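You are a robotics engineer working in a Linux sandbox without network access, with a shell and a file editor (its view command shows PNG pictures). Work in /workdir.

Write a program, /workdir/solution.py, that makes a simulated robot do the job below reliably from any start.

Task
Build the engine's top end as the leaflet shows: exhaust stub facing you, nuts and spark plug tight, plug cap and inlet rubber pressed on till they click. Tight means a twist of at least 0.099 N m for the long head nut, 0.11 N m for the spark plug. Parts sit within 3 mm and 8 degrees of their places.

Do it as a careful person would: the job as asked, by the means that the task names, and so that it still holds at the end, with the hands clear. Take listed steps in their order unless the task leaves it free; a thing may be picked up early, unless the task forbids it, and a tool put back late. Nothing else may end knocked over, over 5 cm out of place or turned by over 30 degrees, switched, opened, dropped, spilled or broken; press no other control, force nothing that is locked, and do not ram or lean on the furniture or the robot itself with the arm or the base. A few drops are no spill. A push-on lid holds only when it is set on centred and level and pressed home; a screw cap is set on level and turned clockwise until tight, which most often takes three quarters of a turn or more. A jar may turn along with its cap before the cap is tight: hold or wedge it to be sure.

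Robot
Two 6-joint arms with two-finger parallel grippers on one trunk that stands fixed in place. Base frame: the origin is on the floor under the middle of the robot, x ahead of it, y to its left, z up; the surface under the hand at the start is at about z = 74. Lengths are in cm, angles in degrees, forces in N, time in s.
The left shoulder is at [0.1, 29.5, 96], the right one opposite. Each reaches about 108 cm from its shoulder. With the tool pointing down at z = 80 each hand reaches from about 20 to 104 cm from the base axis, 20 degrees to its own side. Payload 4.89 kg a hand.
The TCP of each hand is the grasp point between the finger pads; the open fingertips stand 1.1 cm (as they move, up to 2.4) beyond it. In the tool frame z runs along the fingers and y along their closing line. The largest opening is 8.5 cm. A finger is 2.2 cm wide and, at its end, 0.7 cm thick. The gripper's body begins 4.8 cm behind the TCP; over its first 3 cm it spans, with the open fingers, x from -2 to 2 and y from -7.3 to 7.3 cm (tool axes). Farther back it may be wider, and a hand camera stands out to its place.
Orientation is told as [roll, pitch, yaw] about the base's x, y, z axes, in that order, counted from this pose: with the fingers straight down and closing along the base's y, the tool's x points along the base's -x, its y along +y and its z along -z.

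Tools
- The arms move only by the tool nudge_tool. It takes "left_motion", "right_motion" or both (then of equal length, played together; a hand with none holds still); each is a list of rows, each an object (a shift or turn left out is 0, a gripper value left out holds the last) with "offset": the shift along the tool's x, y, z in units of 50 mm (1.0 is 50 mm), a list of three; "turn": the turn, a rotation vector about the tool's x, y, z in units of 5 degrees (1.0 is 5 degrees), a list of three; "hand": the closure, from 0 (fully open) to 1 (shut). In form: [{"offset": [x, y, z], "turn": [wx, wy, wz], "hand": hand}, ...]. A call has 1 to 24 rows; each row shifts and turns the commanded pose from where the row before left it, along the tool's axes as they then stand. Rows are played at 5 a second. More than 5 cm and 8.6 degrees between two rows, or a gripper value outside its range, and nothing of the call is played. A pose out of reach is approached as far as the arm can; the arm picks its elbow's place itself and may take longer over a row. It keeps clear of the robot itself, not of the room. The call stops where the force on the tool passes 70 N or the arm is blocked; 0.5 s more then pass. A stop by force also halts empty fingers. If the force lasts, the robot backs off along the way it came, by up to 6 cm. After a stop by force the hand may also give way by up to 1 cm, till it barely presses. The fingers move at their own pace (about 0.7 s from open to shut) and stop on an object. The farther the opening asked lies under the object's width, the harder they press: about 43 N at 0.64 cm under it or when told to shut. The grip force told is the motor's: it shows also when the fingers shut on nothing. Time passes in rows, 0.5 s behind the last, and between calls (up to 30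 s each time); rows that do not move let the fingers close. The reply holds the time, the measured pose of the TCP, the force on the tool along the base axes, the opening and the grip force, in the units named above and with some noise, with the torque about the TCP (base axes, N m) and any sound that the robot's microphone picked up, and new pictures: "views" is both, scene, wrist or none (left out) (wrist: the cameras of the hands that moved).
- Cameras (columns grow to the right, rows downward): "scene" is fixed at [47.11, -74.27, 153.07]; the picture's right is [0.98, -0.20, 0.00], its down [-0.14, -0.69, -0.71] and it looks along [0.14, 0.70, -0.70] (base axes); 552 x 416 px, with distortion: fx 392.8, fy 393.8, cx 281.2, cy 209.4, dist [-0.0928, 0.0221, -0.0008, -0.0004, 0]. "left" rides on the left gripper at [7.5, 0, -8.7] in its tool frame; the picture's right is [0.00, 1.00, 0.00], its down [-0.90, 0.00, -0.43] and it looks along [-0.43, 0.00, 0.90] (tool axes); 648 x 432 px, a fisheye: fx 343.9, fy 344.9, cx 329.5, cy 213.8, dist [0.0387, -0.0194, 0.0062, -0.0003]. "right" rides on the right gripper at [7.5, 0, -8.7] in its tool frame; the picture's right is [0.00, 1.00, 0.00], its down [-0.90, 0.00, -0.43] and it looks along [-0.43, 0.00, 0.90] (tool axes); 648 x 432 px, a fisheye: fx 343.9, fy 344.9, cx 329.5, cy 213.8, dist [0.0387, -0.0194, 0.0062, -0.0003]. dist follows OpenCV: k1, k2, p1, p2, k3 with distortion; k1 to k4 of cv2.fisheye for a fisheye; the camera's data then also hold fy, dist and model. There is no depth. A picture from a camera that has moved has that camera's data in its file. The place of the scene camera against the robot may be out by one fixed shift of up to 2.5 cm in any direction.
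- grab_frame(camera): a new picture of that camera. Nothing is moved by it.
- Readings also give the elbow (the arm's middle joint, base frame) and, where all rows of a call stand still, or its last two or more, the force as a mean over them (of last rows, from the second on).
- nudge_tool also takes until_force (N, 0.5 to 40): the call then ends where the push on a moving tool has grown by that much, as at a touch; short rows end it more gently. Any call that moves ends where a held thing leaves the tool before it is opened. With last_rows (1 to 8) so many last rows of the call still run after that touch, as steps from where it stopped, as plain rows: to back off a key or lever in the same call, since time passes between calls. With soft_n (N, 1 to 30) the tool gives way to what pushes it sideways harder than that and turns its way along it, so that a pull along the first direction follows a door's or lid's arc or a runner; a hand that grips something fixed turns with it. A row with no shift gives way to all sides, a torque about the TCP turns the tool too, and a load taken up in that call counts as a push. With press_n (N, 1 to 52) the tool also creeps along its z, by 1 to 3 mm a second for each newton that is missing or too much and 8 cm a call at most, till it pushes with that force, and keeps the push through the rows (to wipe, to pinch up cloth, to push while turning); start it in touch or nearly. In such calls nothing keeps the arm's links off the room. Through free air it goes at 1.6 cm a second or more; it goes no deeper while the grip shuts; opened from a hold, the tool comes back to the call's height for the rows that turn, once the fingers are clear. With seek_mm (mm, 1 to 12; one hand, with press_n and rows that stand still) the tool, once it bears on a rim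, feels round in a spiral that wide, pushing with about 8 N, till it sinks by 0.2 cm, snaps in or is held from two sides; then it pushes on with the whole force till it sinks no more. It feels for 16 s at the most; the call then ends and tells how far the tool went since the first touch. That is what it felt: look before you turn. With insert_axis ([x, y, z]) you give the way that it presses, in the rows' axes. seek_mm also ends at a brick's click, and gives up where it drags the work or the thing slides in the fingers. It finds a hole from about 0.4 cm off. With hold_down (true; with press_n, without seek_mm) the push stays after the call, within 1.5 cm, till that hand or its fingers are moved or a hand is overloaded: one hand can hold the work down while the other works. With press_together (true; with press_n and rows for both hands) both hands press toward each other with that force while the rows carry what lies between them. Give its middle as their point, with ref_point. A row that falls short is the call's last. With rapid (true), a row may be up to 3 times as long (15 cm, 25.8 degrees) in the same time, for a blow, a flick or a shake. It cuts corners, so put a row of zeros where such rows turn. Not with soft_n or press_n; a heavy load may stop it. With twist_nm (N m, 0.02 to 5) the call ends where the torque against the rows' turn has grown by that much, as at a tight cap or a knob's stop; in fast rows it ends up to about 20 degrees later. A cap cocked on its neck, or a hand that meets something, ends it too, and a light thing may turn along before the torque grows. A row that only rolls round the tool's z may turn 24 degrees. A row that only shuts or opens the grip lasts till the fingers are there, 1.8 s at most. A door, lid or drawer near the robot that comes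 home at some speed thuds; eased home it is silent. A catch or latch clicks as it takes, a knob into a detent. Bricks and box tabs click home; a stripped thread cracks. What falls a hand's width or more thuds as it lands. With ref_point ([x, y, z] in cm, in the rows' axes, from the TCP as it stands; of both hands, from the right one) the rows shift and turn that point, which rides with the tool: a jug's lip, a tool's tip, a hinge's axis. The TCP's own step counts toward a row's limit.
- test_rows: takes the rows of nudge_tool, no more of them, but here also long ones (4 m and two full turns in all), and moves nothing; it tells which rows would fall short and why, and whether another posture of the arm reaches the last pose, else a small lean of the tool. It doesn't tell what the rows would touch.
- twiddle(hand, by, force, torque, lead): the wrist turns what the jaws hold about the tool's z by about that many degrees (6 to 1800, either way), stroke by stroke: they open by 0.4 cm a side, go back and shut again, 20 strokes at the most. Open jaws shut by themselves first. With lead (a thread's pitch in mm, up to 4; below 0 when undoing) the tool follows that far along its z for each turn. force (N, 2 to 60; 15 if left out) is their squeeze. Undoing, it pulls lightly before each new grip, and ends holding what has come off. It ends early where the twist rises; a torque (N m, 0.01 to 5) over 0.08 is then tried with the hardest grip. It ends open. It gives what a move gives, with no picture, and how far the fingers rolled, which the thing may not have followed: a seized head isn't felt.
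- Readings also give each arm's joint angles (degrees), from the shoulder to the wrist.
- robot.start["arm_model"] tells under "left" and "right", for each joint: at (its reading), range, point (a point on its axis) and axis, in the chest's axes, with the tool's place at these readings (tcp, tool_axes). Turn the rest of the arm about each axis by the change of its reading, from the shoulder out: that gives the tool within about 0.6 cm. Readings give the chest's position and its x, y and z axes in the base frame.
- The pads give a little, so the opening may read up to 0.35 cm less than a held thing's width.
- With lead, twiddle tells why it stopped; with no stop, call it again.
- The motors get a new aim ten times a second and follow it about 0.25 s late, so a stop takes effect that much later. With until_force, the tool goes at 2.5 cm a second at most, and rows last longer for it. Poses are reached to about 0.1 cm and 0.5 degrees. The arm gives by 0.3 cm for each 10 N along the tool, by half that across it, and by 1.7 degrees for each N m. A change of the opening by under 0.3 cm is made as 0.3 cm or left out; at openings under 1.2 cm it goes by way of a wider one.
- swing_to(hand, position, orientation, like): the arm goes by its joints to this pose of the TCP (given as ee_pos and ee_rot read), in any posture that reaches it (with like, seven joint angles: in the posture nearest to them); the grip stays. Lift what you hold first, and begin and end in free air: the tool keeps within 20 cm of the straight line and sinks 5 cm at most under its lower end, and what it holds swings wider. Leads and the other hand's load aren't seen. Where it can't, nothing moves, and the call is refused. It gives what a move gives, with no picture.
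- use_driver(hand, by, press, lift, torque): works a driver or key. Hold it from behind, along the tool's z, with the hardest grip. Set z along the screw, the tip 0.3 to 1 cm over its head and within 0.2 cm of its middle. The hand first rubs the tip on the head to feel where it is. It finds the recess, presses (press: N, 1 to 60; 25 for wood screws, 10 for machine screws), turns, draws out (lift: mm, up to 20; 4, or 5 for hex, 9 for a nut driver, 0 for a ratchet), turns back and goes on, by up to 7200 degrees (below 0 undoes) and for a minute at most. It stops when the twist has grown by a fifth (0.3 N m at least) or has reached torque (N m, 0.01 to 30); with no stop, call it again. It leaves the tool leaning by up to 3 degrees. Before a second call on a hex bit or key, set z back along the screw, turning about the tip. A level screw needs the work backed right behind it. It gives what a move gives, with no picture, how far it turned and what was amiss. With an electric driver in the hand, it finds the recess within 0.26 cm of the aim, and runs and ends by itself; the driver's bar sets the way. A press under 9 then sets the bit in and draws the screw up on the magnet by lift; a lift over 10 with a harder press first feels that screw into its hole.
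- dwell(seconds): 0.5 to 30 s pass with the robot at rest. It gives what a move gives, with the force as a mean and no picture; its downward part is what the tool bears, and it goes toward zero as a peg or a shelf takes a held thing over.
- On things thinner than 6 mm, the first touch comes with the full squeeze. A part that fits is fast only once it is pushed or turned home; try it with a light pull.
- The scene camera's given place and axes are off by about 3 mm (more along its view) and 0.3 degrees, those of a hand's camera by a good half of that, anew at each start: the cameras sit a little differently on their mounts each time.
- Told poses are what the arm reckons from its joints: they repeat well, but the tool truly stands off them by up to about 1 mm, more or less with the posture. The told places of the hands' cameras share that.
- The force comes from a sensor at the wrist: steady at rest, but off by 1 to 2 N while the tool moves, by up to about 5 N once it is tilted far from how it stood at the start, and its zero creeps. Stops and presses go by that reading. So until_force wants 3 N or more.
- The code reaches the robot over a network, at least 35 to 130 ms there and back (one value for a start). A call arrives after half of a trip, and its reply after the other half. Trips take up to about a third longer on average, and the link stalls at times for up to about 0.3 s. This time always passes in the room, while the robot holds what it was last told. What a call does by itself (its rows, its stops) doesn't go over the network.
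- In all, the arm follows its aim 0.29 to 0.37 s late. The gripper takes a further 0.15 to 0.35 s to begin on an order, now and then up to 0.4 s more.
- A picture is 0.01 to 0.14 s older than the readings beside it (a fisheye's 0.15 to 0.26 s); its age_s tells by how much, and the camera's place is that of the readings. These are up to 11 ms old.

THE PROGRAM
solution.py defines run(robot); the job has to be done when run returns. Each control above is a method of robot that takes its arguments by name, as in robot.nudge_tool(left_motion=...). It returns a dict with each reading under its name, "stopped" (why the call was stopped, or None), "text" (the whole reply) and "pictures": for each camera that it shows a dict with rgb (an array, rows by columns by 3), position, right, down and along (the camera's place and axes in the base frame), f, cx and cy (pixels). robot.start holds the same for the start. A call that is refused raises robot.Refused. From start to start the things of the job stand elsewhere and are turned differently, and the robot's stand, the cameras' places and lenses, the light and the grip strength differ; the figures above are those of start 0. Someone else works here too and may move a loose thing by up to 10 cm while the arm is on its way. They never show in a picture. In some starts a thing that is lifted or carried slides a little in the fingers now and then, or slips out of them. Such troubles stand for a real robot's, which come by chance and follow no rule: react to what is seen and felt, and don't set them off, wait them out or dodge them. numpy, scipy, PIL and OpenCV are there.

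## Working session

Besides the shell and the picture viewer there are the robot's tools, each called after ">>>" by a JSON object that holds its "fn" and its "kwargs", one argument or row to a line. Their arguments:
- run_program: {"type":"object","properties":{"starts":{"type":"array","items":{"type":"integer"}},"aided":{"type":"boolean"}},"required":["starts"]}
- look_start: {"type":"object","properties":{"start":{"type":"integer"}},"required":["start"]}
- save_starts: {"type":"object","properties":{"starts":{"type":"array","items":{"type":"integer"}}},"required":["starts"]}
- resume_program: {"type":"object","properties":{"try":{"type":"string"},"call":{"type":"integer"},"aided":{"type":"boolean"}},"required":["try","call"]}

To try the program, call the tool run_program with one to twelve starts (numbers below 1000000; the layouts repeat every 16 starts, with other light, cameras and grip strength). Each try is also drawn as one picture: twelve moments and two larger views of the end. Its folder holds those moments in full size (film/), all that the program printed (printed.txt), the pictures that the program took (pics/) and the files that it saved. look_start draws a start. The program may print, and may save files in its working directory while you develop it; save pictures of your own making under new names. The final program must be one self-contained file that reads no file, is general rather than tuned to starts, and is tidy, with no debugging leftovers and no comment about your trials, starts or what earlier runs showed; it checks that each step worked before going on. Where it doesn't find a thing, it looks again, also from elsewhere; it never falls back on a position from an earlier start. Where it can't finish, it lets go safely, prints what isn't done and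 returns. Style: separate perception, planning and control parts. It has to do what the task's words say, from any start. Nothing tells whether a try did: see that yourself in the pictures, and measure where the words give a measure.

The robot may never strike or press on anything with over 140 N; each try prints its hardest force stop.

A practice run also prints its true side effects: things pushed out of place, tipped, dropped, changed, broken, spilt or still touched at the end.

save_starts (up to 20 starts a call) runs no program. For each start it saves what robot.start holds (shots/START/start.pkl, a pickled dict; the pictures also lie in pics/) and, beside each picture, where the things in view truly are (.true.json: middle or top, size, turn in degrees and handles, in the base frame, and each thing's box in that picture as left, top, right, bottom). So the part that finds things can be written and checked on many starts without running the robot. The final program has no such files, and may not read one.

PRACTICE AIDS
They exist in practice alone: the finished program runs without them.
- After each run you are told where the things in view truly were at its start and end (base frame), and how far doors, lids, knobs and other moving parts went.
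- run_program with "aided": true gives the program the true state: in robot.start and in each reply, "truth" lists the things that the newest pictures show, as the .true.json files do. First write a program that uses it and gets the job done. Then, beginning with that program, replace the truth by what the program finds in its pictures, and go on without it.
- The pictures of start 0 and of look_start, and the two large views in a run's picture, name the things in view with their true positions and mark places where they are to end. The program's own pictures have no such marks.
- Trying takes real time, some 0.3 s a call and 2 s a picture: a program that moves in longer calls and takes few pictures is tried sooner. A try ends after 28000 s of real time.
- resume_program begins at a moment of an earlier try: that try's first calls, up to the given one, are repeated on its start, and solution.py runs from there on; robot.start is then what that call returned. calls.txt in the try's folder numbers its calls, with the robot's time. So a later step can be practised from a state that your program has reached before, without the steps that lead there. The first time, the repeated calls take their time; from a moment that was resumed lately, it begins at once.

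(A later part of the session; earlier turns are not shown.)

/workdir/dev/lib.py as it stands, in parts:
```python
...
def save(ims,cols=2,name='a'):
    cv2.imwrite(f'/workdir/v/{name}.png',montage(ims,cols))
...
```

```bash
cd /workdir; cat src/h_job.py
```

```text
# ======================================================================================
# Control: handling one part
# ======================================================================================

class Handler:
    """Takes parts up, sets them on the crankcase and puts them down."""

    def __init__(self, crew):
        self.crew, self.world = crew, crew.world
        self.failures = []

    def come_to(self, arm, tool, back, slack=0.35):
        """Brings the open fingers from above down to a pose; draws back if they meet something."""
        way = way_out(tool, back)
        arm.settle(moved(way[2], 1.2 * back))
        for _ in range(2):
            if arm.leans:
                break
            if not arm.slide(way[2], tool, step=0.35, until_force=5)['stopped'] or gap(arm.tool, tool)[0] < slack:
                return
        self.failures.append(tool)
        arm.slide(*way[2:])
        raise Setback('the fingers met something on their way down')

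    def misses(self, thing):
        """The failed tool poses at this thing."""
        return [tool for tool in self.failures if np.linalg.norm(tool[:3, 3] - thing.middle) < thing.kind.size / 2 + 2.5]

    def pick(self, arm, thing, grips):
        """Takes a thing in the first of the grips that the hand can get to, and lifts it."""
        kind, grips = thing.kind, [grip for grip in grips if grip.opening == grips[0].opening]
        grip = grips[self.crew.travel(arm, (way_out(grip.tool, grip.back)[-1] for grip in grips), grips[0].opening)]
        fit = fit_again(thing, arm.look(), self.world)
        if fit.support < 0.55 * thing.support:
            raise Setback(f'the {kind.name} has moved')
        seen = fit.pose @ inverse(thing.pose)
        grip = replace(grip, part=seen @ grip.part, tool=seen @ grip.tool)
        self.come_to(arm, grip.tool, grip.back)
        if grip.shallow:
            arm.slide(moved(arm.aim, -0.5 * Z), step=0.05, until_force=3)
            arm.slide(moved(arm.aim, -0.3 * Z))
        squeeze, least = np.multiply((HANDLES[kind].squeeze, HANDLES[kind].squeeze or grip.width), 0.85 if grip.span else 1)
        if arm.set_width(grip.width - 0.15 if grip.shallow else squeeze)['stopped'] and not grip.shallow:
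            arm.set_width(squeeze)
        arm.wait()
        if not arm.grips(least, 1.1 * grip.span or grip.width) or grip.shallow and arm.width < grip.width - 0.09:
            self.failures.append(grip.tool)
            arm.set_width(grip.opening)
            arm.slide(*way_out(grip.tool, grip.back)[2:])
            raise Setback(f'the fingers missed the {kind.name}')
        self.world.things.remove(thing)
        arm.load = Load(kind, grip, moved(grip.hold, apply(inverse(arm.tool), grip.tool[:3, 3]) * [1, 0, 1]), arm.width)
        way = way_out(arm.tool if grip.shallow else arm.aim, grip.back)
        if grip.shallow:
            arm.slide(way[1], step=0.25)
            arm.set_width(0)
        arm.slide(*way[1:])
        if not grip.span:
            self.check_hold(arm, arm.look())

    def check_hold(self, arm, view):
        """Finds how the part lies in the fingers now."""
        load = arm.load
        if not arm.grips(load.width):
            raise Setback(f'the {load.kind.name} slipped out')
        fit = fit_held(load.kind, view, load.hold)
        if fit.support < 0.35 * load.support:
            raise Setback(f'the {load.kind.name} has turned in the fingers')
        load.hold, load.support = fit.pose, fit.support

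    def aim_at(self, arm, place):
        """Brings the held part right above its place; gives the setting and the crankcase as seen from there."""
        load = arm.load
        for _ in range(3):
            settings = settings_for(self.crew.planners(arm), place, self.world.engine, load.hold, load.width, arm.joints)
            hovers = (setting.tool(self.world.engine, place.entry + HOVER, load.hold) for setting in settings)
            setting = settings[self.crew.travel(arm, hovers)]
            view, planned, engine = arm.look(), load.hold, self.world.engine
            self.check_hold(arm, view)
            engine = sight_engine(view, self.world, [(load.kind.shape, view.tool @ load.hold)]) @ engine
            distance, angle = gap(planned, load.hold)
            if distance < 0.3 and angle < 4:
                arm.settle(setting.tool(engine, place.entry + 0.3, load.hold))
                return setting, engine
        raise Setback(f'the {load.kind.name} keeps sliding in the fingers')

    def lower(self, arm, place, engine):
        """Lowers the held part along its guide, feeling for the way where it catches; once on the guide, it may leave the fingers."""
        def foot():
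            return (inverse(engine) @ arm.tool @ arm.load.hold)[:3, 3]

        def height():
            return foot()[2]
        caught, down, wiggles = np.inf, place.release + place.slack, itertools.cycle((0, 0.7, -1.4, 2.1, -2.8, 1.4))
        for _ in range(12):
            entering = height() > place.entry - 0.5
            goal = max(place.release, place.entry - 0.8) if entering else place.release
            reply = arm.slide(moved(arm.aim, (goal - height()) * Z), step=0.15 if entering else 0.4, until_force=4 if entering else 6)
            if reply['stopped'] and height() > down:
                stuck, caught = caught - height() < 0.15, height()
                if stuck:
                    part = arm.aim @ arm.load.hold
                    arm.press(8, 4, seek_mm=3)
                    if height() > max(caught - 0.7, down):
                        arm.slide(moved(part @ turn(Z, next(wiggles)) @ inverse(arm.load.hold), 0.4 * Z))
            if not arm.grips(arm.load.width):
                if min(caught, height()) < place.entry - 0.2:
                    return
                raise Setback(f'the {place.kind.name} slipped out')
            if flat_distance(foot(), place.spot) > 0.8:
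                break
            if height() < down:
                if reply['stopped'] or self.is_guided(arm):
                    return
                break
        arm.slide(moved(arm.aim, (place.entry + HOVER - height()) * Z), step=0.5)
        raise Setback(f'the {place.kind.name} does not go on')

    @staticmethod
    def is_guided(arm):
        """Feels whether something holds the part from the side."""
        start = arm.aim
        reply = arm.slide(start @ shift(y=0.7), step=0.07, until_force=3)
        arm.slide(start)
        return bool(reply['stopped'])

    def let_go(self, arm, opening, back):
        arm.set_width(opening)
        arm.load = None
        arm.draw_back(5 * back)

    def put_down(self, arm, grips):
        """Sets the held part down in the first of these grips that the hand can get to; gives the thing."""
        grip = grips[self.crew.travel(arm, (way_out(grip.tool, grip.back)[-1] for grip in grips))]
        way = way_out(grip.tool, grip.back)
        arm.slide(way[3])
        arm.slide(way[2], moved(grip.tool, -0.6 * Z), step=0.15, until_force=4)
        arm.ease()
        thing = Thing(arm.load.kind, grip.part)
        self.let_go(arm, grip.opening, grip.back)
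        self.world.things.append(thing)
        return thing

    def free_places(self, arm):
        """Grips in which the held part could be set down on the bare table, within easy reach."""
        load, shoulder = arm.load, arm.kinematics.points[0]
        handy = shoulder + 65 * unit((arm.tool[:3, 3] - shoulder) * [1, 1, 0])
        spots = free_spots(self.world, handy, load.kind.size / 2)[:30:5]
        grips = [grip for spot in spots for grip in grips_at(spot, load.kind, load.grip, load.hold)]
        return clear_grips(self.crew.planners(arm), grips, arm.joints)

    def shove(self, thing):
        """Pushes a part that no grip gets at to where it has more room."""
        arm, shoves = self.crew.best_arm(lambda arm: shoves_for(self.crew.planners(arm, [thing]), self.world, thing, arm.joints))
        shoves = shunning(shoves[:200], self.failures)
        shove = shoves[self.crew.travel(arm, (way_out(shove.tool, shove.back)[-1] for shove in shoves), 0.0)]
        self.come_to(arm, shove.tool, shove.back)
        self.failures.append(shove.tool)
        if thing.kind.flat:
            arm.slide(moved(arm.aim, -0.6 * Z), step=0.05, until_force=4)
            arm.slide(moved(arm.aim, -0.12 * Z))
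        arm.slide(moved(arm.aim, shove.sweep), step=0.4, until_force=12)
        thing.pose = moved(thing.pose, (arm.tool[:3, 3] - shove.tool[:3, 3]) * [1, 1, 0])
        arm.slide(*way_out(arm.aim, shove.back)[1:])


# ======================================================================================
# Control: pressing and screwing a part home
# ======================================================================================

class Fastener:
    """Presses and screws home the parts that sit in their places."""

    def __init__(self, crew, handler):
        self.crew, self.world, self.handler = crew, crew.world, handler

    def come_to(self, arm, options, tool_of, opening, slack=0.35):
        """Brings the fingers to the first option that they can get to; gives it and the shift seen from there."""
        ways = (way_out(tool_of(option), option.back)[-1] for option in options)
        option = options[self.crew.travel(arm, ways, opening)]
        seen = sight_engine(arm.look(), self.world)
        self.handler.come_to(arm, seen @ tool_of(option), option.back, slack)
        return option, seen

    def come_round(self, thing, grips):
        """Brings the open fingers of the better arm round a part in its place; gives the arm, the grip and the shift seen."""
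        arm, grips = self.crew.best_arm(lambda arm: clear_grips(self.crew.planners(arm, [thing]), grips, arm.joints))
        grips = [grip for grip in grips if grip.opening == grips[0].opening]
        return (arm, *self.come_to(arm, grips, lambda grip: grip.tool, grips[0].opening))

    def fasten(self, thing):
        if thing.kind in THREADS:
            self.screw(thing)
        elif thing.kind is DOWEL:
            self.seat_dowel(thing)
        elif thing.kind in SNAPPING and not self.crew.link.clicked:
            self.press_on_top(thing)
            if not self.crew.link.clicked and not self.holds_fast(thing):
                raise Setback(f'the {thing.kind.name} does not click')

    def press_till_click(self, arm, forces):
        """Presses down, harder each time, until something has clicked."""
        for force in forces:
            if not self.crew.link.clicked:
                arm.press(force)

    def press_on_top(self, thing):
        """Presses on a part's top with the fingertips until it clicks."""
        arm, pushes = self.crew.best_arm(lambda arm: pushes_for(self.crew.planners(arm, [thing]), thing, arm.joints))
        self.come_to(arm, pushes, lambda push: push.tool, pushes[0].opening, slack=2.0)
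        touched = arm.slide(moved(arm.aim, -3.0 * Z), step=0.2, until_force=4)['stopped']
        if touched:
            self.press_till_click(arm, (15, 30, 52))
        arm.draw_back(5 * Z)
        if not touched:
            raise Missing

    def holds_fast(self, thing):
        """Tries a part with a light pull; one that comes along is set back."""
        arm, grip, _ = self.come_round(thing, grips_of(thing, self.world.table))
        squeeze, fast = HANDLES[thing.kind].squeeze, False
        arm.set_width(squeeze)
        arm.wait()
        if arm.grips(squeeze or grip.width, grip.width):
            slack = arm.force[2]
            for _ in range(12):
                arm.slide(moved(arm.aim, 0.05 * Z))
                arm.wait()
                fast = arm.force[2] < slack - 3
                if fast:
                    break
            arm.press(8)
        self.handler.let_go(arm, grip.opening, grip.back)
        return fast

    def seat_dowel(self, thing):
        """Works a dowel into the mouth of its seat, presses on its rim astride the stud and feels whether it is home."""
        def straddle(width):
            arm.ease()
            arm.set_width(grip.opening)
            arm.settle(moved(home, 0.8 * Z))
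            arm.set_width(width)
        arm, grip, seen = self.come_round(thing, shunning(seated_grips(thing), self.handler.failures))
        home = moved(seen @ grip.tool, DOWEL_OVERLAP * Z)
        arm.set_width(0)
        felt = arm.grips(grip.width)
        if felt:
            arm.press(14, 4, seek_mm=2)
        straddle(ON_STUD)
        for force in (30, 40, 52):
            if arm.tool[2, 3] > home[2, 3] + 0.05:
                arm.press(force)
        straddle(CLEAR_OF_STUD)
        touched = arm.slide(moved(home, -0.6 * Z), step=0.1, until_force=4)['stopped']
        proud = arm.tool[2, 3] - home[2, 3]
        self.handler.let_go(arm, grip.opening, grip.back)
        if not felt and not touched:
            raise Missing
        if proud > 0.3:
            self.handler.failures.append(grip.tool)
            raise Setback('the dowel stands proud of its seat')

    def screw(self, thing):
        """Turns a part down its thread, stroke by stroke, until it is tight."""
        thread = THREADS[thing.kind]
        arm, strokes = self.crew.best_arm(lambda arm: strokes_for(self.crew.planners(arm, [thing]), thing.pose, thread, arm.joints))
        stroke, seen = self.come_to(arm, strokes, lambda stroke: stroke.tool(0), thread.opening)
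        try:
            Spanner(arm, replace(stroke, axis=seen @ stroke.axis), thread).turn_until_tight()
        finally:
            self.handler.let_go(arm, thread.opening, Z)


class Spanner:
    """Uses the fingers as a spanner on a part's flats."""

    TIGHT, FIRM = 0.16, 0.28  # N m, both above what the job asks
    MOST_TURNS = 10

    def __init__(self, arm, stroke, thread):
        self.arm, self.stroke, self.thread = arm, stroke, thread
        self.shut, self.open = {'hand': 1.0}, {'hand': arm.closure(thread.opening)}
        self.tight_steps = 0

    def swing(self, degrees, pace=24.0):
        """Rows that take the tool round the part; only an upright tool may go fast."""
        count = math.ceil(abs(degrees) / (pace if self.stroke.upright else min(pace, 8.3)))
        return [self.arm.row(self.stroke.tool(0), self.stroke.tool(degrees / max(count, 1)))] * count

    def go_back(self):
        arm = self.arm
        arm.play([self.open] + self.swing(-self.stroke.angle_of(arm.aim)))
        arm.trim()
        arm.slide(self.stroke.tool(0))

    def twist(self):
        return self.arm.twist(self.stroke.axis[:3, 3])

    def turn_until_tight(self):
        sweep = self.stroke.sweep
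        self.start_thread()
        for _ in range(round(self.MOST_TURNS * 360 / sweep)):
            resists = self.arm.play([self.shut] + self.swing(sweep, self.thread.pace), twist_nm=0.1)['stopped']
            self.go_back()
            if resists:
                if self.tighten():
                    return
                self.go_back()
        raise Setback('the thread does not take hold')

    def start_thread(self):
        """A first slow stroke that bears lightly on the part."""
        arm = self.arm
        arm.set_width(0)
        if arm.width < 0.7 * self.thread.flats:
            raise Missing
        if not arm.grips(1.08 * self.thread.flats):
            raise Setback('the fingers missed the flats')
        arm.play(arm.rows([moved(arm.aim, -0.1 * Z)]) + self.swing(self.stroke.sweep, 8.0), twist_nm=0.1)
        self.go_back()

    def tighten(self):
        """Turns on in small steps, over one flat at the most; tells whether the part is tight.

        The wrist's reading wanders, so the twist has to be firm, or to last, or to force the jaws apart.
        """
        arm, slack, twists, narrowest = self.arm, self.twist(), [], FULL_OPENING
        arm.set_width(0)
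        for _ in range(17):
            arm.play(self.swing(4))
            twists.append(self.twist() - slack)
            narrowest = min(narrowest, arm.width)
            self.tight_steps += twists[-1] > self.TIGHT
            forced = arm.width > narrowest + 0.07 and max(twists) > self.TIGHT / 2
            if twists[-1] > self.FIRM or self.tight_steps >= 5 or forced:
                return True
            if len(twists) > 3 and max(twists) < 0.04 and arm.width < self.thread.flats + 0.04:
                break
        return False


# ======================================================================================
# The job
# ======================================================================================

AWKWARD = 4.0  # the cost of a grip from which on a part is better pushed clear first


class Job:
    """Goes through the leaflet's steps."""

    def __init__(self, robot):
        self.world = World(TABLE)
        self.crew = Crew(Link(robot), self.world)
        self.scout = Scout(self.crew)
        self.handler = Handler(self.crew)
        self.fastener = Fastener(self.crew, self.handler)
        self.steps = list(LEAFLET_STEPS)

    def run(self):
        try:
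            self.scout.begin()
            self.build()
            print('The top end is built.')
        except Setback as setback:
            print(f'Stopped: {setback}. Not done: {", ".join(place.kind.name for place in self.steps)}.')
        for arm in self.crew.arms:
            with contextlib.suppress(Setback):
                self.crew.park(arm)

    def build(self):
        while self.steps:
            self.install(self.steps[0])
            self.steps.pop(0)

    def install(self, place):
        for _ in range(3):
            thing = self.persist(25, lambda: self.set_on(self.fetch(place), place))
            try:
                return self.persist(8, lambda: self.fastener.fasten(thing))
            except Missing:
                self.world.things.remove(thing)
                self.scout.note_lost(thing.kind, thing.middle)
        raise Setback(f'the {place.kind.name} does not stay in its place')

    def persist(self, attempts, step):
        """Tries a step until it works, with empty hands each time."""
        for left in reversed(range(attempts)):
            try:
                return step()
            except Setback as setback:
                self.free_hands()
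                if not left or isinstance(setback, DeadEnd):
                    raise
                print(f'Trying again: {setback}.')

    def free_hands(self):
        """Puts down what a hand holds; a part that has slipped out is to be looked for below the hand."""
        for arm in self.crew.arms:
            for _ in range(3):
                if arm.load and arm.grips(arm.load.width):
                    with contextlib.suppress(Setback):
                        self.handler.put_down(arm, self.handler.free_places(arm)[:5] + [arm.load.grip])
            if arm.load:
                self.scout.note_lost(arm.load.kind, apply(arm.tool @ arm.load.hold, (0, 0, 0)))
                if arm.grips(arm.load.width):
                    arm.slide(moved(arm.aim, (self.world.table - arm.aim[2, 3]) * Z), step=0.4, until_force=4)
                self.handler.let_go(arm, arm.load.width + 0.9, Z)

    def plan(self, thing, place, moving=True):
        """The better arm for a thing, its grips, and whether they bring the thing straight to its place."""
        floor, failures = float(self.world.floor(thing.middle)), self.handler.failures

        def clear(grips):
            return {arm: clear_grips(self.crew.planners(arm, [thing]), shunning(grips, failures), arm.joints) for arm in self.crew.arms}
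        fitting = clear(grips_of(thing, floor))
        plans = {arm: direct_grips(self.crew.planners(arm, [thing]), grips, place, self.world.engine, arm.joints)
                 for arm, grips in fitting.items()}
        direct = any(plans.values())
        if not direct and moving:
            plans = clear(list(moving_grips(thing))) if thing.kind.radius else fitting
        arm = min(plans, key=lambda arm: (plans[arm][0].cost if plans[arm] else np.inf,
                                          flat_distance(arm.kinematics.points[0], thing.middle)))
        return arm, plans[arm], direct

    def fetch(self, place):
        """Takes up a part for this place, after moving it if it lies awkwardly; gives the arm that holds it."""
        thing = self.scout.likeliest(place.kind)
        for _ in range(4):
            thing = self.scout.close_up(self.plan(thing, place)[0], thing)
            arm, grips, direct = self.plan(thing, place)
            misses = len(self.handler.misses(thing))
            if not grips or grips[0].cost > AWKWARD or misses % 4 == 3:
                with contextlib.suppress(Setback):
                    self.handler.shove(thing)
                    continue
            if not grips or misses % 9 == 8:
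                self.handler.failures.append(pose(thing.middle))
                self.scout.give_up(thing)
                raise Setback(f'the {thing.kind.name} cannot be taken there')
            self.handler.pick(arm, thing, grips)
            if direct:
                return arm
            options = self.handler.free_places(arm)
            suited = (grip for grip in options[:24:3] if self.plan(Thing(thing.kind, grip.part), place, False)[2])
            thing = self.handler.put_down(arm, [*itertools.islice(suited, 1), *options])
        raise Setback(f'the {thing.kind.name} can only be held in the wrong way')

    def set_on(self, arm, place):
        """Brings the held part into its place and lets go of it; gives the thing."""
        kind = place.kind
        setting, engine = self.handler.aim_at(arm, place)
        self.crew.link.clicked = False
        self.handler.lower(arm, place, engine)
        if kind in SNAPPING and arm.grips(arm.load.width):
            self.fastener.press_till_click(arm, (8, 15))
        self.handler.let_go(arm, setting.opening, setting.back)
        thing = Thing(kind, self.world.engine @ shift(z=place.seat) @ setting.frame, fitted=True)
        self.world.things.append(thing)
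        return thing


def run(robot):
    Job(robot).run()
```

```bash
cd /workdir; cat src/e_plan3_grasp.py
```

```text
# ======================================================================================
# Planning: how to take a part, set it in its place and turn it
# ======================================================================================

@dataclass(frozen=True)
class Handle:
    """Where the fingers close on a part that stands upright."""
    width: float          # what the jaws close on
    height: float         # the spot between the pads ...
    depth: float          # ... and how far below it the fingers may reach
    leans: tuple          # how the fingers may lean about their closing line
    aside: float = 0.0    # a part with a bore is taken by its wall, this far from its middle
    bare: float = 0.0     # taken from the side, this much of its foot stays clear of the fingers
    squeeze: float = 0.0  # the opening asked for


HANDLES = {RUBBER: Handle(3.56, 2.1, 0.9, (0, 15, 30), bare=0.6, squeeze=3.1),
           DOWEL: Handle(1.12, 1.1, 0.85, (24, 32, 0), bare=-0.3),
           GREEN: Handle(2.23, 0.1, 0.3, (0, 25, 45), aside=3.27),
           BARREL: Handle(2.77, 6.2, 0.9, (0, 10, 25, 45), aside=3.42),
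           COPPER: Handle(1.94, 0.1, 0.27, (0, 25, 45), aside=3.03),
           HEAD: Handle(2.81, 2.05, 0.62, (0, 10, 20)),
           WASHER: Handle(1.6, 0.1, 0.52, (0, 14, 26)),
           NUT: Handle(1.4, 2.1, 1.1, (0, 15, 30), bare=0.75),
           PLUG: Handle(1.12, 4.0, 1.1, (0, 15, 30), bare=2.9),
           CAP: Handle(2.0, 3.3, 1.3, (0, 15, 30), bare=1.5)}


@dataclass
class Grip:
    part: np.ndarray        # the part's pose, or one that looks the same
    tool: np.ndarray
    width: float
    cost: float
    span: float = 0.0       # given if the part may turn as the jaws close: what they have to open round
    shallow: bool = False   # the fingertips have to touch the floor beside the part
    opening: float = 0.0
    back: np.ndarray = None  # the direction from which the hand comes

    @property
    def hold(self):
        return inverse(self.tool) @ self.part


def pinch(frame, lean, depth, width):
    """The tool closing along the frame's y on its origin, the lowest corner of the fingers `depth` below that."""
    sine, cosine = math.sin(math.radians(abs(lean))), math.cos(math.radians(lean))
    beside = min(1.1, 0.5 * depth / max(sine, 1e-6))
    beyond = (depth - beside * sine) / cosine
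    return frame @ DOWN @ turn(Y, lean) @ shift(x=math.copysign(1.1 - beside, lean), z=beyond - fingertip(width))


def fingertips_on(frame, lean, width):
    """The tool closing along the frame's y, with the lowest part of its rounded fingertips at the origin."""
    return frame @ DOWN @ turn(Y, lean) @ shift(x=0.8 * np.sign(lean), z=-fingertip(width))


def both_ways(leans):
    return sorted({sign * lean for lean in leans for sign in (-1, 1)})


def standing_grips(kind, part, floor):
    """Grips from the part's top side. A thin part on a floor is taken with the corners of leaning fingers."""
    handle = HANDLES[kind]
    step = 90 if handle.aside else 180 if kind is HEAD else 15
    for yaw, side in itertools.product(range(0, 360, step), both_ways([handle.aside])):
        frame = part @ turn(Z, yaw) @ shift(0, side, handle.height)
        room = frame[2, 3] - floor
        shallow, depth = room < 0.25, handle.depth if kind.radius else min(handle.depth, room - 0.02)
        leans = (13, 18, 26) if shallow else handle.leans
        for lean in both_ways(leans):
            tool = (fingertips_on(moved(frame, (0.2 - room) * Z), lean, handle.width) if shallow
                    else pinch(frame, lean, depth, handle.width))
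            cost = (0.1 + 0.2 * shallow) * leans.index(abs(lean)) + 0.05 * (lean < 0) + 2 * abs(frame[2, 1]) + shallow
            yield Grip(part, tool, handle.width, cost + abs(lean) / 30 * bool(handle.aside), shallow=shallow)


def lying_grips(kind, part):
    """Grips from the side that lean toward the part's top."""
    handle, axis = HANDLES[kind], part[:3, 2]
    depth = min(kind.radius - 0.12, 1.3)
    for roll, sense, lean in itertools.product((0, -12, 12), (-1, 1), (30, 40, 20, 10, 50)):
        frame = pose(part[:3, 3], np.c_[sense * axis, unit(np.cross(Z, sense * axis)), unit(Z - axis[2] * axis)])
        lower_finger = (handle.width / 2 + 1.0) * math.sin(math.radians(abs(roll)))
        tool = pinch(frame @ turn(X, roll), sense * lean, depth - lower_finger, handle.width)
        corners = apply(inverse(part) @ tool, [(x, 0, fingertip(handle.width)) for x in (-1.1, 1.1)])
        cost = abs(roll) / 20 + abs(lean - 33) / 60 + 0.35 * (sense > 0)
        if depth - lower_finger > 0.35:
            yield Grip(part, moved(tool, (handle.bare - corners[:, 2].min()) * axis), handle.width, cost)


def moving_grips(thing):
    """Grips from all sides on a small part, which only serve to move it."""
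    kind, axis = thing.kind, thing.pose[:3, 2]
    width, depth = HANDLES[kind].width, min(kind.radius - 0.12, 1.3)
    ends = both_ways((0, 0.3 * kind.height)) if abs(axis[2]) < 0.7 else [0]
    for yaw, lean, roll, end in itertools.product(np.arange(0, 360, 22.5), both_ways(range(0, 61, 12)), (0, -10, 10), ends):
        frame = upright(thing.middle + end * axis, heading(axis) + yaw) @ turn(X, roll)
        along = min(abs(frame[:3, 1] @ axis), 1.0)
        across = math.sqrt(1 - along ** 2)
        span = round(2 * (kind.height * along + 2 * kind.radius * across) + 0.2) / 2
        bite = depth - (span / 2 + 1.1) * math.sin(math.radians(abs(roll)))
        if bite > 0.1 and (along < 0.5 or not end):
            cost = 1 + abs(lean) / 60 + 1.5 * along * across + abs(roll) / 20 + 0.4 * (end != 0)
            yield Grip(thing.pose, pinch(frame, lean, bite, width), width, cost, span)


def shunning(grips, failures):
    """The grips, dearer where they are like a tool pose that has failed."""
    def alike(tool, other):
        return gap(tool, other)[0] < 2 and abs(tool[:3, 1] @ other[:3, 1]) > 0.92 and tool[:3, 2] @ other[:3, 2] > 0.95
    grips = [replace(grip, cost=grip.cost + 0.6 * sum(alike(grip.tool, other) for other in failures)) for grip in grips]
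    return sorted(grips, key=lambda grip: grip.cost)


def grips_of(thing, floor):
    """The ways to take a thing for fitting, the best first. A plain tube may go on with either end."""
    kind, parts = thing.kind, [thing.pose]
    if kind in (RUBBER, DOWEL, NUT):
        parts.append(thing.pose @ shift(z=kind.height) @ turn(X, 180))
    grips = []
    for part in parts:
        if part[2, 2] > (0.7 if kind.radius else -0.3):
            grips += standing_grips(kind, part, floor)
        elif kind.radius and part[2, 2] > -0.7:
            grips += lying_grips(kind, part)
    return sorted(grips, key=lambda grip: grip.cost)


def way_out(tool, back, length=5.0):
    """Tool poses that rise a little and then draw back."""
    return [moved(tool, offset) for offset in (0 * Z, 0.5 * Z, *(0.8 * Z + k * length * back for k in (0, 0.3, 0.6, 1)))]


def rooms_along(planner, ways):
    """The clearance at each pose of some ways of equal length; minus infinity past a block or where the joints can't follow."""
    ways = np.asarray(ways)
    joints = planner.kinematics.solve(ways).reshape(*ways.shape[:2], -1)
    with np.errstate(invalid='ignore'):
        free = np.abs(np.diff(joints, axis=1)).max((1, 2)) < 60
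    rooms = np.full(ways.shape[:2], -np.inf)
    for k in range(ways.shape[1]):
        rooms[free, k] = planner.clearance(joints[free, k])
        free &= rooms[:, k] > -0.25
    return rooms, joints


def strain(joints):
    """A cost for a posture in which the arm is nearly stretched out."""
    return max(0.0, 1 - joints[2] / 40)


def clear_grips(planner_for, grips, joints):
    """Those of the grips that the hand can come to, each with its opening and way, the best first.

    planner_for(widths, small) gives a planner for these openings among the large things, or among the small ones.
    """
    found = []
    for (width, span), play in itertools.product({(grip.width, grip.span) for grip in grips}, (1.4, 0.8)):
        options = [replace(grip, opening=min((span or width) + play, FULL_OPENING), back=back) for grip in grips
                   if grip.span == span for back in ([Z] if grip.tool[2, 2] < -0.99 else [Z, -grip.tool[:3, 2]])]
        ways = [way_out(grip.tool, grip.back) for grip in options]
        rooms, postures = rooms_along(planner_for((width, options[0].opening), False), ways)
        good = np.flatnonzero(rooms.min(1) > -0.06)
        if len(good):
            crowding = rooms_along(planner_for((options[0].opening,), True), np.take(ways, good, 0))[0].min(1)
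            for i, beside in zip(good, crowding):
                options[i].cost += (2 * max(0, 0.5 - rooms[i, 1:].min()) + 0.5 * (rooms[i, 0] < 0) + 0.3 * (play < 1)
                                    + 1.5 * ramp(-beside, -0.4, 0.2) + 0.5 * strain(postures[i, 0])
                                    + Planner.length(joints, postures[i, -1]) / 1500)
                found.append(options[i])
    return sorted(found, key=lambda grip: grip.cost)


@dataclass
class Setting:
    frame: np.ndarray   # the part's pose on the crankcase, at height 0
    opening: float
    back: np.ndarray
    cost: float

    def tool(self, engine, height, hold):
        return engine @ shift(z=height) @ self.frame @ inverse(hold)


HOVER = 2.0


def settings_for(planner_for, place, engine, hold, width, joints):
    """The ways in which a held part can be lowered into its place and let go, the best first."""
    kind = place.kind
    tips = [(0, 0)] + [(way, lean) for lean in {WASHER: (6, 12), COPPER: (3,), GREEN: (3,)}.get(kind, ()) for way in range(-45, 46, 45)]
    frames = [(shift(*place.spot) @ turn(level(way + 270), lean) @ turn(Z, yaw), lean / 12)
              for way, lean in tips for yaw in np.arange(0, 360, 15 if kind.period < 90 else kind.period)]
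    opening = width + (1.3 if HANDLES[kind].aside or kind is RUBBER else 0.9)
    options, ways = [], []
    for frame, cost in frames:
        setting = Setting(frame, opening, Z, cost)
        down = [setting.tool(engine, height, hold) for height in np.linspace(place.entry + HOVER, place.release, 5)]
        for back in [Z] + ([-down[-1][:3, 2]] if kind.radius else []):
            options.append(replace(setting, back=back))
            ways.append(down + [moved(down[-1], k * back) for k in (1.5, 3, 5)])
    rooms, postures = rooms_along(planner_for((width, opening), False), ways)
    found = []
    for setting, room, posture in zip(options, rooms, postures):
        if room.min() > -0.06:
            setting.cost += (2 * max(0, 0.5 - room.min()) + 0.1 * max(0, 1.5 - room[-1]) + 0.5 * strain(posture[0])
                             + Planner.length(joints, posture[0]) / 1000)
            found.append(setting)
    return sorted(found, key=lambda setting: setting.cost)


def direct_grips(planner_for, grips, place, engine, joints):
    """Those of the clear grips in which the part can go straight to its place, the best first."""
    costs, found = {}, []
    for grip in grips:
        alike = tuple(np.round(grip.hold[:3, 0 if place.kind.period == 360 else 2:], 1).flat)
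        if alike not in costs:
            settings = settings_for(planner_for, place, engine, grip.hold, grip.width, joints)
            costs[alike] = settings[0].cost if settings else None
        if costs[alike] is not None:
            found.append(replace(grip, cost=grip.cost + costs[alike]))
    return sorted(found, key=lambda grip: grip.cost)


def free_spots(world, near, size):
    """Spots on the bare table, clear of its edge and of the things on it, the nearest and roomiest first."""
    spots = np.r_[near[:2], world.table] + lattice(45, 2.5)
    rooms = np.array([[shape.distance(apply(inverse(place), spots + height * Z)) for shape, place in world.placed()]
                      for height in (0.5, 4, 8)]).min(1)
    rooms = np.minimum(rooms, [world.inland(spot) - 1 for spot in spots]) - size
    costs = np.linalg.norm(spots - near, axis=1) / 30 + np.maximum(np.array([[6], [7], [8]]) - rooms, 0).max(0)
    return [spots[i] for i in np.argsort(costs) if rooms[:2, i].min() > 1]


def grips_at(spot, kind, grip, hold):
    """A held part brought down over a spot and turned in several ways: a rod as it was taken, any other part level."""
    axis = Z if kind.radius else grip.part[:3, 2]
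    part = turn(np.cross(axis, Z), angle_between(axis, Z)) @ pose(axes=grip.part[:3, :3]) @ shift(z=-kind.height / 2)
    tool, hand = part @ inverse(hold), hand_spheres(grip.width)
    lowest = min(apply(part, kind.shape.corners)[:, 2].min(), (apply(tool, hand[:, :3])[:, 2] - hand[:, 3]).min())
    moves = (upright(spot, yaw) @ shift(z=-lowest) for yaw in range(0, 360, 45))
    return [replace(grip, part=move @ part, tool=move @ tool, cost=0.0) for move in moves]


@dataclass
class Shove:
    tool: np.ndarray   # the shut fingers behind the part
    sweep: np.ndarray  # how they go from there
    back: np.ndarray
    cost: float

    @property
    def way(self):
        return [moved(self.tool, k * self.sweep) for k in (0, 0.2, 0.4, 0.6, 0.8)] + way_out(moved(self.tool, self.sweep), self.back)


def openness(planner, spot):
    """The share of some plain grips in which the hand can come to a spot."""
    tools = [upright(spot, yaw) @ turn(Y, lean) @ DOWN @ shift(z=-3.5) for yaw in range(0, 360, 30) for lean in (-30, 0, 30)]
    return float(np.mean(planner.clearance(planner.kinematics.solve(tools)) > 0.2))


def escapes(planner, world, thing):
    """The level ways along which a part can be pushed to where the hand gets at it, with their costs."""
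    found = []
    for bearing in np.arange(0, 360, 7.5):
        track = thing.middle + np.outer(np.arange(13), level(bearing))
        gaps = np.min([shape.distance(apply(inverse(place), track)) for shape, place in world.placed([thing])], 0)
        free = gaps > min(gaps[0], np.ptp(thing.kind.shape.box, axis=0)[0] / 2) - 0.2
        ends = [(length / 30 - 2 * math.sqrt(openness(planner, track[length])), length) for length in (4, 8, 12)
                if free[:length + 1].all() and world.inland(track[length]) > 6]
        if ends and min(ends)[0] < 0:
            found.append((min(ends)[0], min(ends)[1] * level(bearing)))
    return found


def slants_at(planner, spot):
    """Some poses of the shut fingers, with their tips at the origin, in which the hand can come near a spot."""
    tools = np.array([turn(level(bearing), slant) @ DOWN @ turn(Z, spin) @ shift(z=-fingertip(0))
                      for slant in range(7, 57, 7) for bearing in range(0, 360, 10) for spin in range(0, 360, 20)])
    fitting = np.zeros(len(tools), bool)
    for bearing in range(0, 360, 90):
        fitting[~fitting] = planner.clearance(planner.kinematics.solve(pose(spot + 0.7 * level(bearing)) @ tools[~fitting])) > 0.3
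    return tools[fitting][::fitting.sum() // 150 + 1]


def shove_start(thing, tool, way, aside, height):
    """Where the shut fingers begin a shove: on top of a flat part, or behind any other at this height. May be None."""
    hand = hand_spheres(0.0)
    centres = apply(tool, hand[:, :3])
    lowest = min(centres - hand[:, 3:] * Z, key=lambda point: point[2])
    if thing.kind.flat:
        return moved(tool, thing.middle + HANDLES[thing.kind].aside * unit(way) + 0.2 * Z - lowest)
    tips = (*thing.middle[:2], height - lowest[2]) + aside * unit(np.cross(Z, way)) - np.outer(np.arange(12, 0, -0.4), unit(way))
    touching = (thing.kind.shape.distance(apply(inverse(thing.pose), tips[:, None] + centres), 3) - hand[:, 3]).min(1) < 0.1
    return moved(tool, tips[np.argmax(touching) - 2]) if touching.any() and not touching[:2].any() and lowest[2] > -0.9 else None


def shoves_for(planner_for, world, thing, joints):
    """The ways in which the shut fingers can push, rake or drag a part out of a corner, the best first."""
    planner, draw = planner_for((0.0,), False), np.random.default_rng(0)
    bottom = max(apply(thing.pose, thing.kind.shape.corners)[:, 2].min(), float(world.floor(thing.middle)))
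    ways, tools, options = escapes(planner, world, thing), slants_at(planner, thing.middle + Z), []
    for _ in range(min(4000, 8 * len(ways) * len(tools))):
        (cost, way), tool = ways[draw.integers(len(ways))], draw.choice(tools)
        aside, lift = draw.uniform((-1.4, 0.2), (1.4, 0.55))
        start = shove_start(thing, tool, way, aside, bottom + lift)
        if start is not None:
            options.append(Shove(start, way, Z, cost + 1 + tool[2, 2] + 0.7 * abs(aside) + lift))
    rooms = planner.clearance(planner.kinematics.solve([shove.tool for shove in options]))
    options = sorted(itertools.compress(options, rooms > 0), key=lambda shove: shove.cost)[:900]
    options = [replace(shove, back=back) for shove in options for back in (Z, -shove.tool[:3, 2])]
    if not options:
        return []
    rooms, postures = rooms_along(planner, [way_out(shove.tool, shove.back)[::-1] + shove.way for shove in options])
    return sorted((replace(shove, cost=shove.cost + 3 * max(0, 0.2 - room.min()) + max(map(strain, posture))
                           + Planner.length(joints, posture[0]) / 1500)
                   for shove, room, posture in zip(options, rooms, postures) if room.min() > 0), key=lambda shove: shove.cost)


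DOWEL_OVERLAP = 0.5                 # how far the fingertips reach down a seated dowel
ON_STUD, CLEAR_OF_STUD = 0.5, 0.95  # openings at which they bear on its rim


def seated_grips(thing):
    """Grips on the end of a seated dowel, whose stud passes beside the hand."""
    width, top = HANDLES[DOWEL].width, thing.pose @ shift(z=DOWEL.height - DOWEL_OVERLAP)
    return [Grip(thing.pose, fingertips_on(top @ turn(Z, yaw), lean, width), width, (abs(lean) - 22) / 12)
            for yaw in range(0, 360, 15) for lean in both_ways((22, 30, 40))]


def pushes_for(planner_for, thing, joints):
    """Tool poses with the fingertips just above a part's top, the best first."""
    width = 2.2 if thing.kind is RUBBER else 0.0
    top = thing.pose @ shift(z=thing.kind.height + 1.5)
    options = [Grip(thing.pose, fingertips_on(top @ turn(Z, yaw), lean, width), width, abs(lean) / 15, opening=width, back=Z)
               for yaw in range(0, 360, 30) for lean in both_ways((0, 8, 16, 25))]
    ways = [[moved(push.tool, -1.8 * Z)] + way_out(push.tool, Z) for push in options]
    rooms, postures = rooms_along(planner_for((width,), False), ways)
    return sorted((replace(push, cost=push.cost + strain(posture[-1]) + Planner.length(joints, posture[-1]) / 1000)
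                   for push, room, posture in zip(options, rooms, postures) if room.min() > 0), key=lambda push: push.cost)


@dataclass(frozen=True)
class Thread:
    """How a part is screwed on."""
    flats: float   # its width across the flats
    height: float  # how far above its seat the fingers end
    pace: float    # degrees a row

    @property
    def opening(self):
        return self.flats * 2 / math.sqrt(3) + 0.9


SNAPPING = (RUBBER, CAP)
THREADS = {NUT: Thread(1.3, 1.8, 24.0), PLUG: Thread(2.1, 1.7, 15.0)}


@dataclass
class Stroke:
    """The way of the fingers clockwise round a screwed part, by `sweep`."""
    axis: np.ndarray  # the part's frame at the stroke's start
    grip: np.ndarray  # the tool in that frame
    sweep: float
    cost: float
    back = Z

    @property
    def upright(self):
        return self.grip[2, 2] < -0.999

    def tool(self, angle):
        return self.axis @ turn(Z, -angle) @ self.grip

    def angle_of(self, tool):
        return wrap(-heading((inverse(self.axis) @ tool @ inverse(self.grip))[:3, 0]) - 60) + 60


def strokes_for(planner_for, seat, thread, joints):
    """The strokes that can turn a part whose seat is at this pose, the best first."""
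    options = [Stroke(seat @ turn(Z, start), pinch(shift(z=thread.height + 0.8), lean, 0.8, thread.flats), sweep,
                      0.3 * (lean != 0) + abs(lean) / 40 + (120 - sweep) / 60)
               for lean in both_ways((0, 8, 14, 22, 30)) for sweep in (120, 90, 60) for start in range(0, 360, 15)]
    ways = [[stroke.tool(share * (stroke.sweep + 8)) for share in np.linspace(1, 0, 9)] + way_out(stroke.tool(0), Z)[3:]
            for stroke in options]
    rooms, postures = rooms_along(planner_for((thread.flats, thread.opening), False), ways)
    return sorted((replace(stroke, cost=stroke.cost + 2 * max(0, 0.4 - room.min()) + 1.5 * max(map(strain, posture[:9]))
                           + Planner.length(joints, posture[-1]) / 1000)
                   for stroke, room, posture in zip(options, rooms, postures) if room.min() > 0), key=lambda stroke: stroke.cost)


def load_spheres(kind, hold):
    """Spheres in the tool frame that cover a held part."""
    low, high = kind.shape.box
    radius = min(0.7, kind.height / 2 + 0.2)
    spans = [np.linspace(a + 0.5 * radius, b - 0.5 * radius, math.ceil((b - a) / 2.4) + 1) for a, b in zip(low, high)]
    points = apply(hold, list(itertools.product(*spans)))
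    return np.c_[points, np.full(len(points), radius)]
```

```bash
cd /workdir; cat > dev/t_rack4.py <<'E'
exec(open('dev/t_rack3.py').read().split("def one")[0])
run='054_start222'
fs=[f for f in sorted(glob.glob(f'/workdir/runs/{run}/pics/*.json'),key=lambda f:int(f.split('/')[-1].split('_')[0])) if '/000_' not in f and 'true' not in f]
for i,f in enumerate(fs[:140]):
    p=json.load(open(f)); print(i,f.split('/')[-1][:-5],np.round(p['position']),end=' | ')
E
python3 dev/t_rack4.py
```

```text
0 002_left [ 40.   5. 127.] | 1 004_right [ 41. -40. 125.] | 2 009_left [ 38.  -3. 118.] | 3 013_left [ 72.   7. 118.] | 4 017_left [ 64.  23. 118.] | 5 021_left [ 40.  21. 118.] | 6 026_right [ 40. -25. 118.] | 7 030_right [ 72. -27. 114.] | 8 034_right [ 64. -49. 118.] | 9 037_right [ 40. -49. 118.] | 10 041_right [ 81. -56.  93.] | 11 045_right [ 90. -42.  93.] | 12 049_right [ 92. -53.  92.] | 13 057_right [ 92. -53.  92.] | 14 061_right [ 72. -17. 101.] | 15 077_right [ 72. -17. 107.] | 16 090_right [ 57. -24.  92.] | 17 095_right [ 46. -12.  92.] | 18 099_right [ 53. -14.  94.] | 19 107_right [ 53. -14.  94.] | 20 113_right [ 64.  -6. 114.] | 21 125_right [ 63.  -5. 107.] | 22 154_right [ 79. -27.  92.] | 23 157_right [ 90. -16.  92.] | 24 161_right [ 74. -14.  97.] | 25 164_right [ 93. -36.  91.] | 26 168_right [ 81. -65.  93.] | 27 171_right [ 87. -54.  92.] | 28 174_right [ 70. -54.  94.] | 29 179_right [ 91. -75.  94.] | 30 185_left [ 32.   4. 114.] | 31 188_left [ 67.  14. 114.] | 32 191_left [ 59.  30. 114.] | 33 195_left [ 34.  28. 114.] | 34 199_right [ 35. -18. 114.] | 35 202_right [ 67. -20. 114.] | 36 205_right [ 59. -42. 114.] | 37 209_right [ 35. -42. 114.] | 38 212_right [ 51. -15. 100.] | 39 215_right [ 65. -11. 104.] | 40 218_right [ 59. -29. 100.] | 41 222_right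 [ 73. -21. 100.] | 42 225_right [ 86. -13. 100.] | 43 230_right [ 51. -35.  92.] | 44 233_right [ 35. -35.  92.] | 45 236_right [ 43. -25.  97.] | 46 241_right [ 43. -46.  98.] | 47 244_right [ 71. -61.  93.] | 48 247_right [ 61. -67.  92.] | 49 251_right [ 60. -49.  94.] | 50 255_right [ 75. -76.  94.] | 51 258_right [ 62. -50.  94.] | 52 261_right [ 56. -39.  93.] | 53 265_right [ 47. -54.  95.] | 54 269_right [ 74. -39.  95.] | 55 272_right [ 55. -26.  93.] | 56 276_right [ 55. -43.  93.] | 57 279_right [ 70. -35.  95.] | 58 282_right [ 44. -34.  98.] | 59 286_right [ 47. -52.  92.] | 60 289_right [ 31. -52.  92.] | 61 292_right [ 39. -62.  97.] | 62 296_right [ 39. -41.  97.] | 63 299_right [ 60. -15. 113.] | 64 303_right [ 60.   1. 113.] | 65 306_right [ 74.  -7. 113.] | 66 309_right [ 73. -22. 107.] | 67 315_left [ 37. -12. 114.] | 68 318_left [ 71.  -2. 114.] | 69 321_left [ 63.  14. 114.] | 70 324_left [ 39.  12. 114.] | 71 328_right [ 39. -34. 114.] | 72 332_right [ 71. -36. 114.] | 73 335_right [ 63. -58. 114.] | 74 338_right [ 39. -58. 114.] | 75 341_right [ 49. -23. 100.] | 76 344_right [ 65. -27. 100.] | 77 347_right [ 81. -23. 100.] | 78 352_right [50.  6. 92.] | 79 356_right [64.  6. 92.] | 80 359_right [57.  2. 93.] | 81 367_right [57.  2. 93.] | 82 372_right [ 65.  -8. 114.] | 83 384_right [ 66.  -9. 107.] | 84 415_left [64. 16. 99.] | 85 419_left [82. 17. 99.] | 86 422_left [69.  4. 92.] | 87 433_left [68.  2. 98.] | 88 436_left [82. 16. 98.] | 89 439_left [78.  4. 92.] | 90 449_left [75.  1. 98.] | 91 452_left [84. 17. 98.] | 92 455_left [73.  4. 92.] | 93 464_left [71.  2. 98.] | 94 467_left [85. 17. 99.] | 95 470_left [82.  4. 92.] | 96 480_left [78.  1. 98.] | 97 483_left [87. 17. 98.] | 98 493_left [70.  4. 98.] | 99 496_left [85. 19. 98.] | 100 499_left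 [ 69.  25. 104.] | 101 503_left [51. 13. 96.] | 102 506_left [69.  7. 98.] | 103 509_left [78. 23. 98.] | 104 512_left [76.  4. 92.] | 105 521_left [79.  1. 98.] | 106 524_left [88. 17. 99.] | 107 528_left [72. 15. 92.] | 108 538_left [69. 12. 98.] | 109 541_left [85. 22. 98.] | 110 544_left [88. 11. 92.] | 111 554_left [89. 18. 98.] | 112 557_left [71.  8. 98.] | 113 560_left [72. 14. 92.] | 114 570_left [69. 12. 98.] | 115 573_left [85. 22. 98.] | 116 583_left [67. 20. 98.] | 117 586_left [76.  4. 98.] | 118 589_left [ 88.  21. 104.] | 119 592_left [76. 38. 96.] | 120 596_left [79. 24. 99.] | 121 599_left [70.  8. 98.] | 122 602_left [ 46.   2. 114.] | 123 605_left [ 80.  11. 114.] | 124 608_left [ 72.  27. 114.] | 125 611_left [ 48.  25. 118.] | 126 615_right [ 48. -20. 114.] | 127 618_right [ 80. -23. 114.] | 128 621_right [ 72. -45. 114.] | 129 624_right [ 48. -44. 114.] | 130 628_right [ 59.  15. 100.] | 131 633_right [ 72.   7. 100.] | 132 636_right [ 86.  -1. 100.] | 133 640_right [ 51.   1. 100.] | 134 643_right [ 64.  -3. 104.] | 135 647_right [ 78. -15. 100.] | 136 651_right [ 43. -13. 100.] | 137 655_right [ 57. -21. 100.] | 138 658_right [ 70. -29. 100.] | 139 663_left [70. 19. 98.] | 
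```

```bash
cd /workdir; cat > dev/t_rack5.py <<'E'
exec(open('dev/t_rack3.py').read().split("def one")[0])
run='054_start222'
fs=[f for f in sorted(glob.glob(f'/workdir/runs/{run}/pics/*.json'),key=lambda f:int(f.split('/')[-1].split('_')[0])) if '/000_' not in f and 'true' not in f]
ims=[]
for i in (3,4,84,86,89,92,95,104,107):
    im=cv2.imread(fs[i][:-5]+'.png')[::-1,::-1].copy(); cv2.putText(im,str(i),(10,30),0,1,(0,0,255),2); ims.append(cv2.resize(im,None,fx=0.8,fy=0.8))
save(ims,3)
E
python3 dev/t_rack5.py; sed -n 400,450p runs/054_start222/calls.txt | tr '\n' ';'
```

```text
400 950.9 s nudge_tool;401 952.0 s dwell;402 952.1 s grab_frame;403 956.0 s nudge_tool;404 957.1 s dwell;405 957.2 s grab_frame;406 961.8 s nudge_tool;407 962.9 s dwell;408 962.9 s grab_frame;409 964.3 s nudge_tool;410 966.4 s nudge_tool;411 968.2 s nudge_tool;412 969.2 s dwell;413 971.6 s nudge_tool;414 973.3 s nudge_tool;415 977.2 s nudge_tool;416 978.3 s dwell;417 978.4 s grab_frame;418 982.4 s nudge_tool;419 983.4 s dwell;420 983.5 s grab_frame;421 987.9 s nudge_tool;422 988.9 s dwell;423 989.0 s grab_frame;424 990.4 s nudge_tool;425 992.5 s nudge_tool;426 994.2 s nudge_tool;427 995.3 s dwell;428 997.5 s nudge_tool;429 999.2 s nudge_tool;430 1003.1 s nudge_tool;431 1004.1 s dwell;432 1004.2 s grab_frame;433 1008.2 s nudge_tool;434 1009.2 s dwell;435 1009.3 s grab_frame;436 1026.1 s nudge_tool;437 1027.5 s nudge_tool;438 1029.6 s nudge_tool;439 1031.9 s nudge_tool;440 1032.9 s nudge_tool;441 1035.6 s nudge_tool;442 1037.5 s nudge_tool;443 1041.6 s nudge_tool;444 1042.6 s dwell;445 1042.7 s grab_frame;446 1046.7 s nudge_tool;447 1047.7 s dwell;448 1047.8 s grab_frame;449 1053.1 s nudge_tool;450 1054.2 s dwell;
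```

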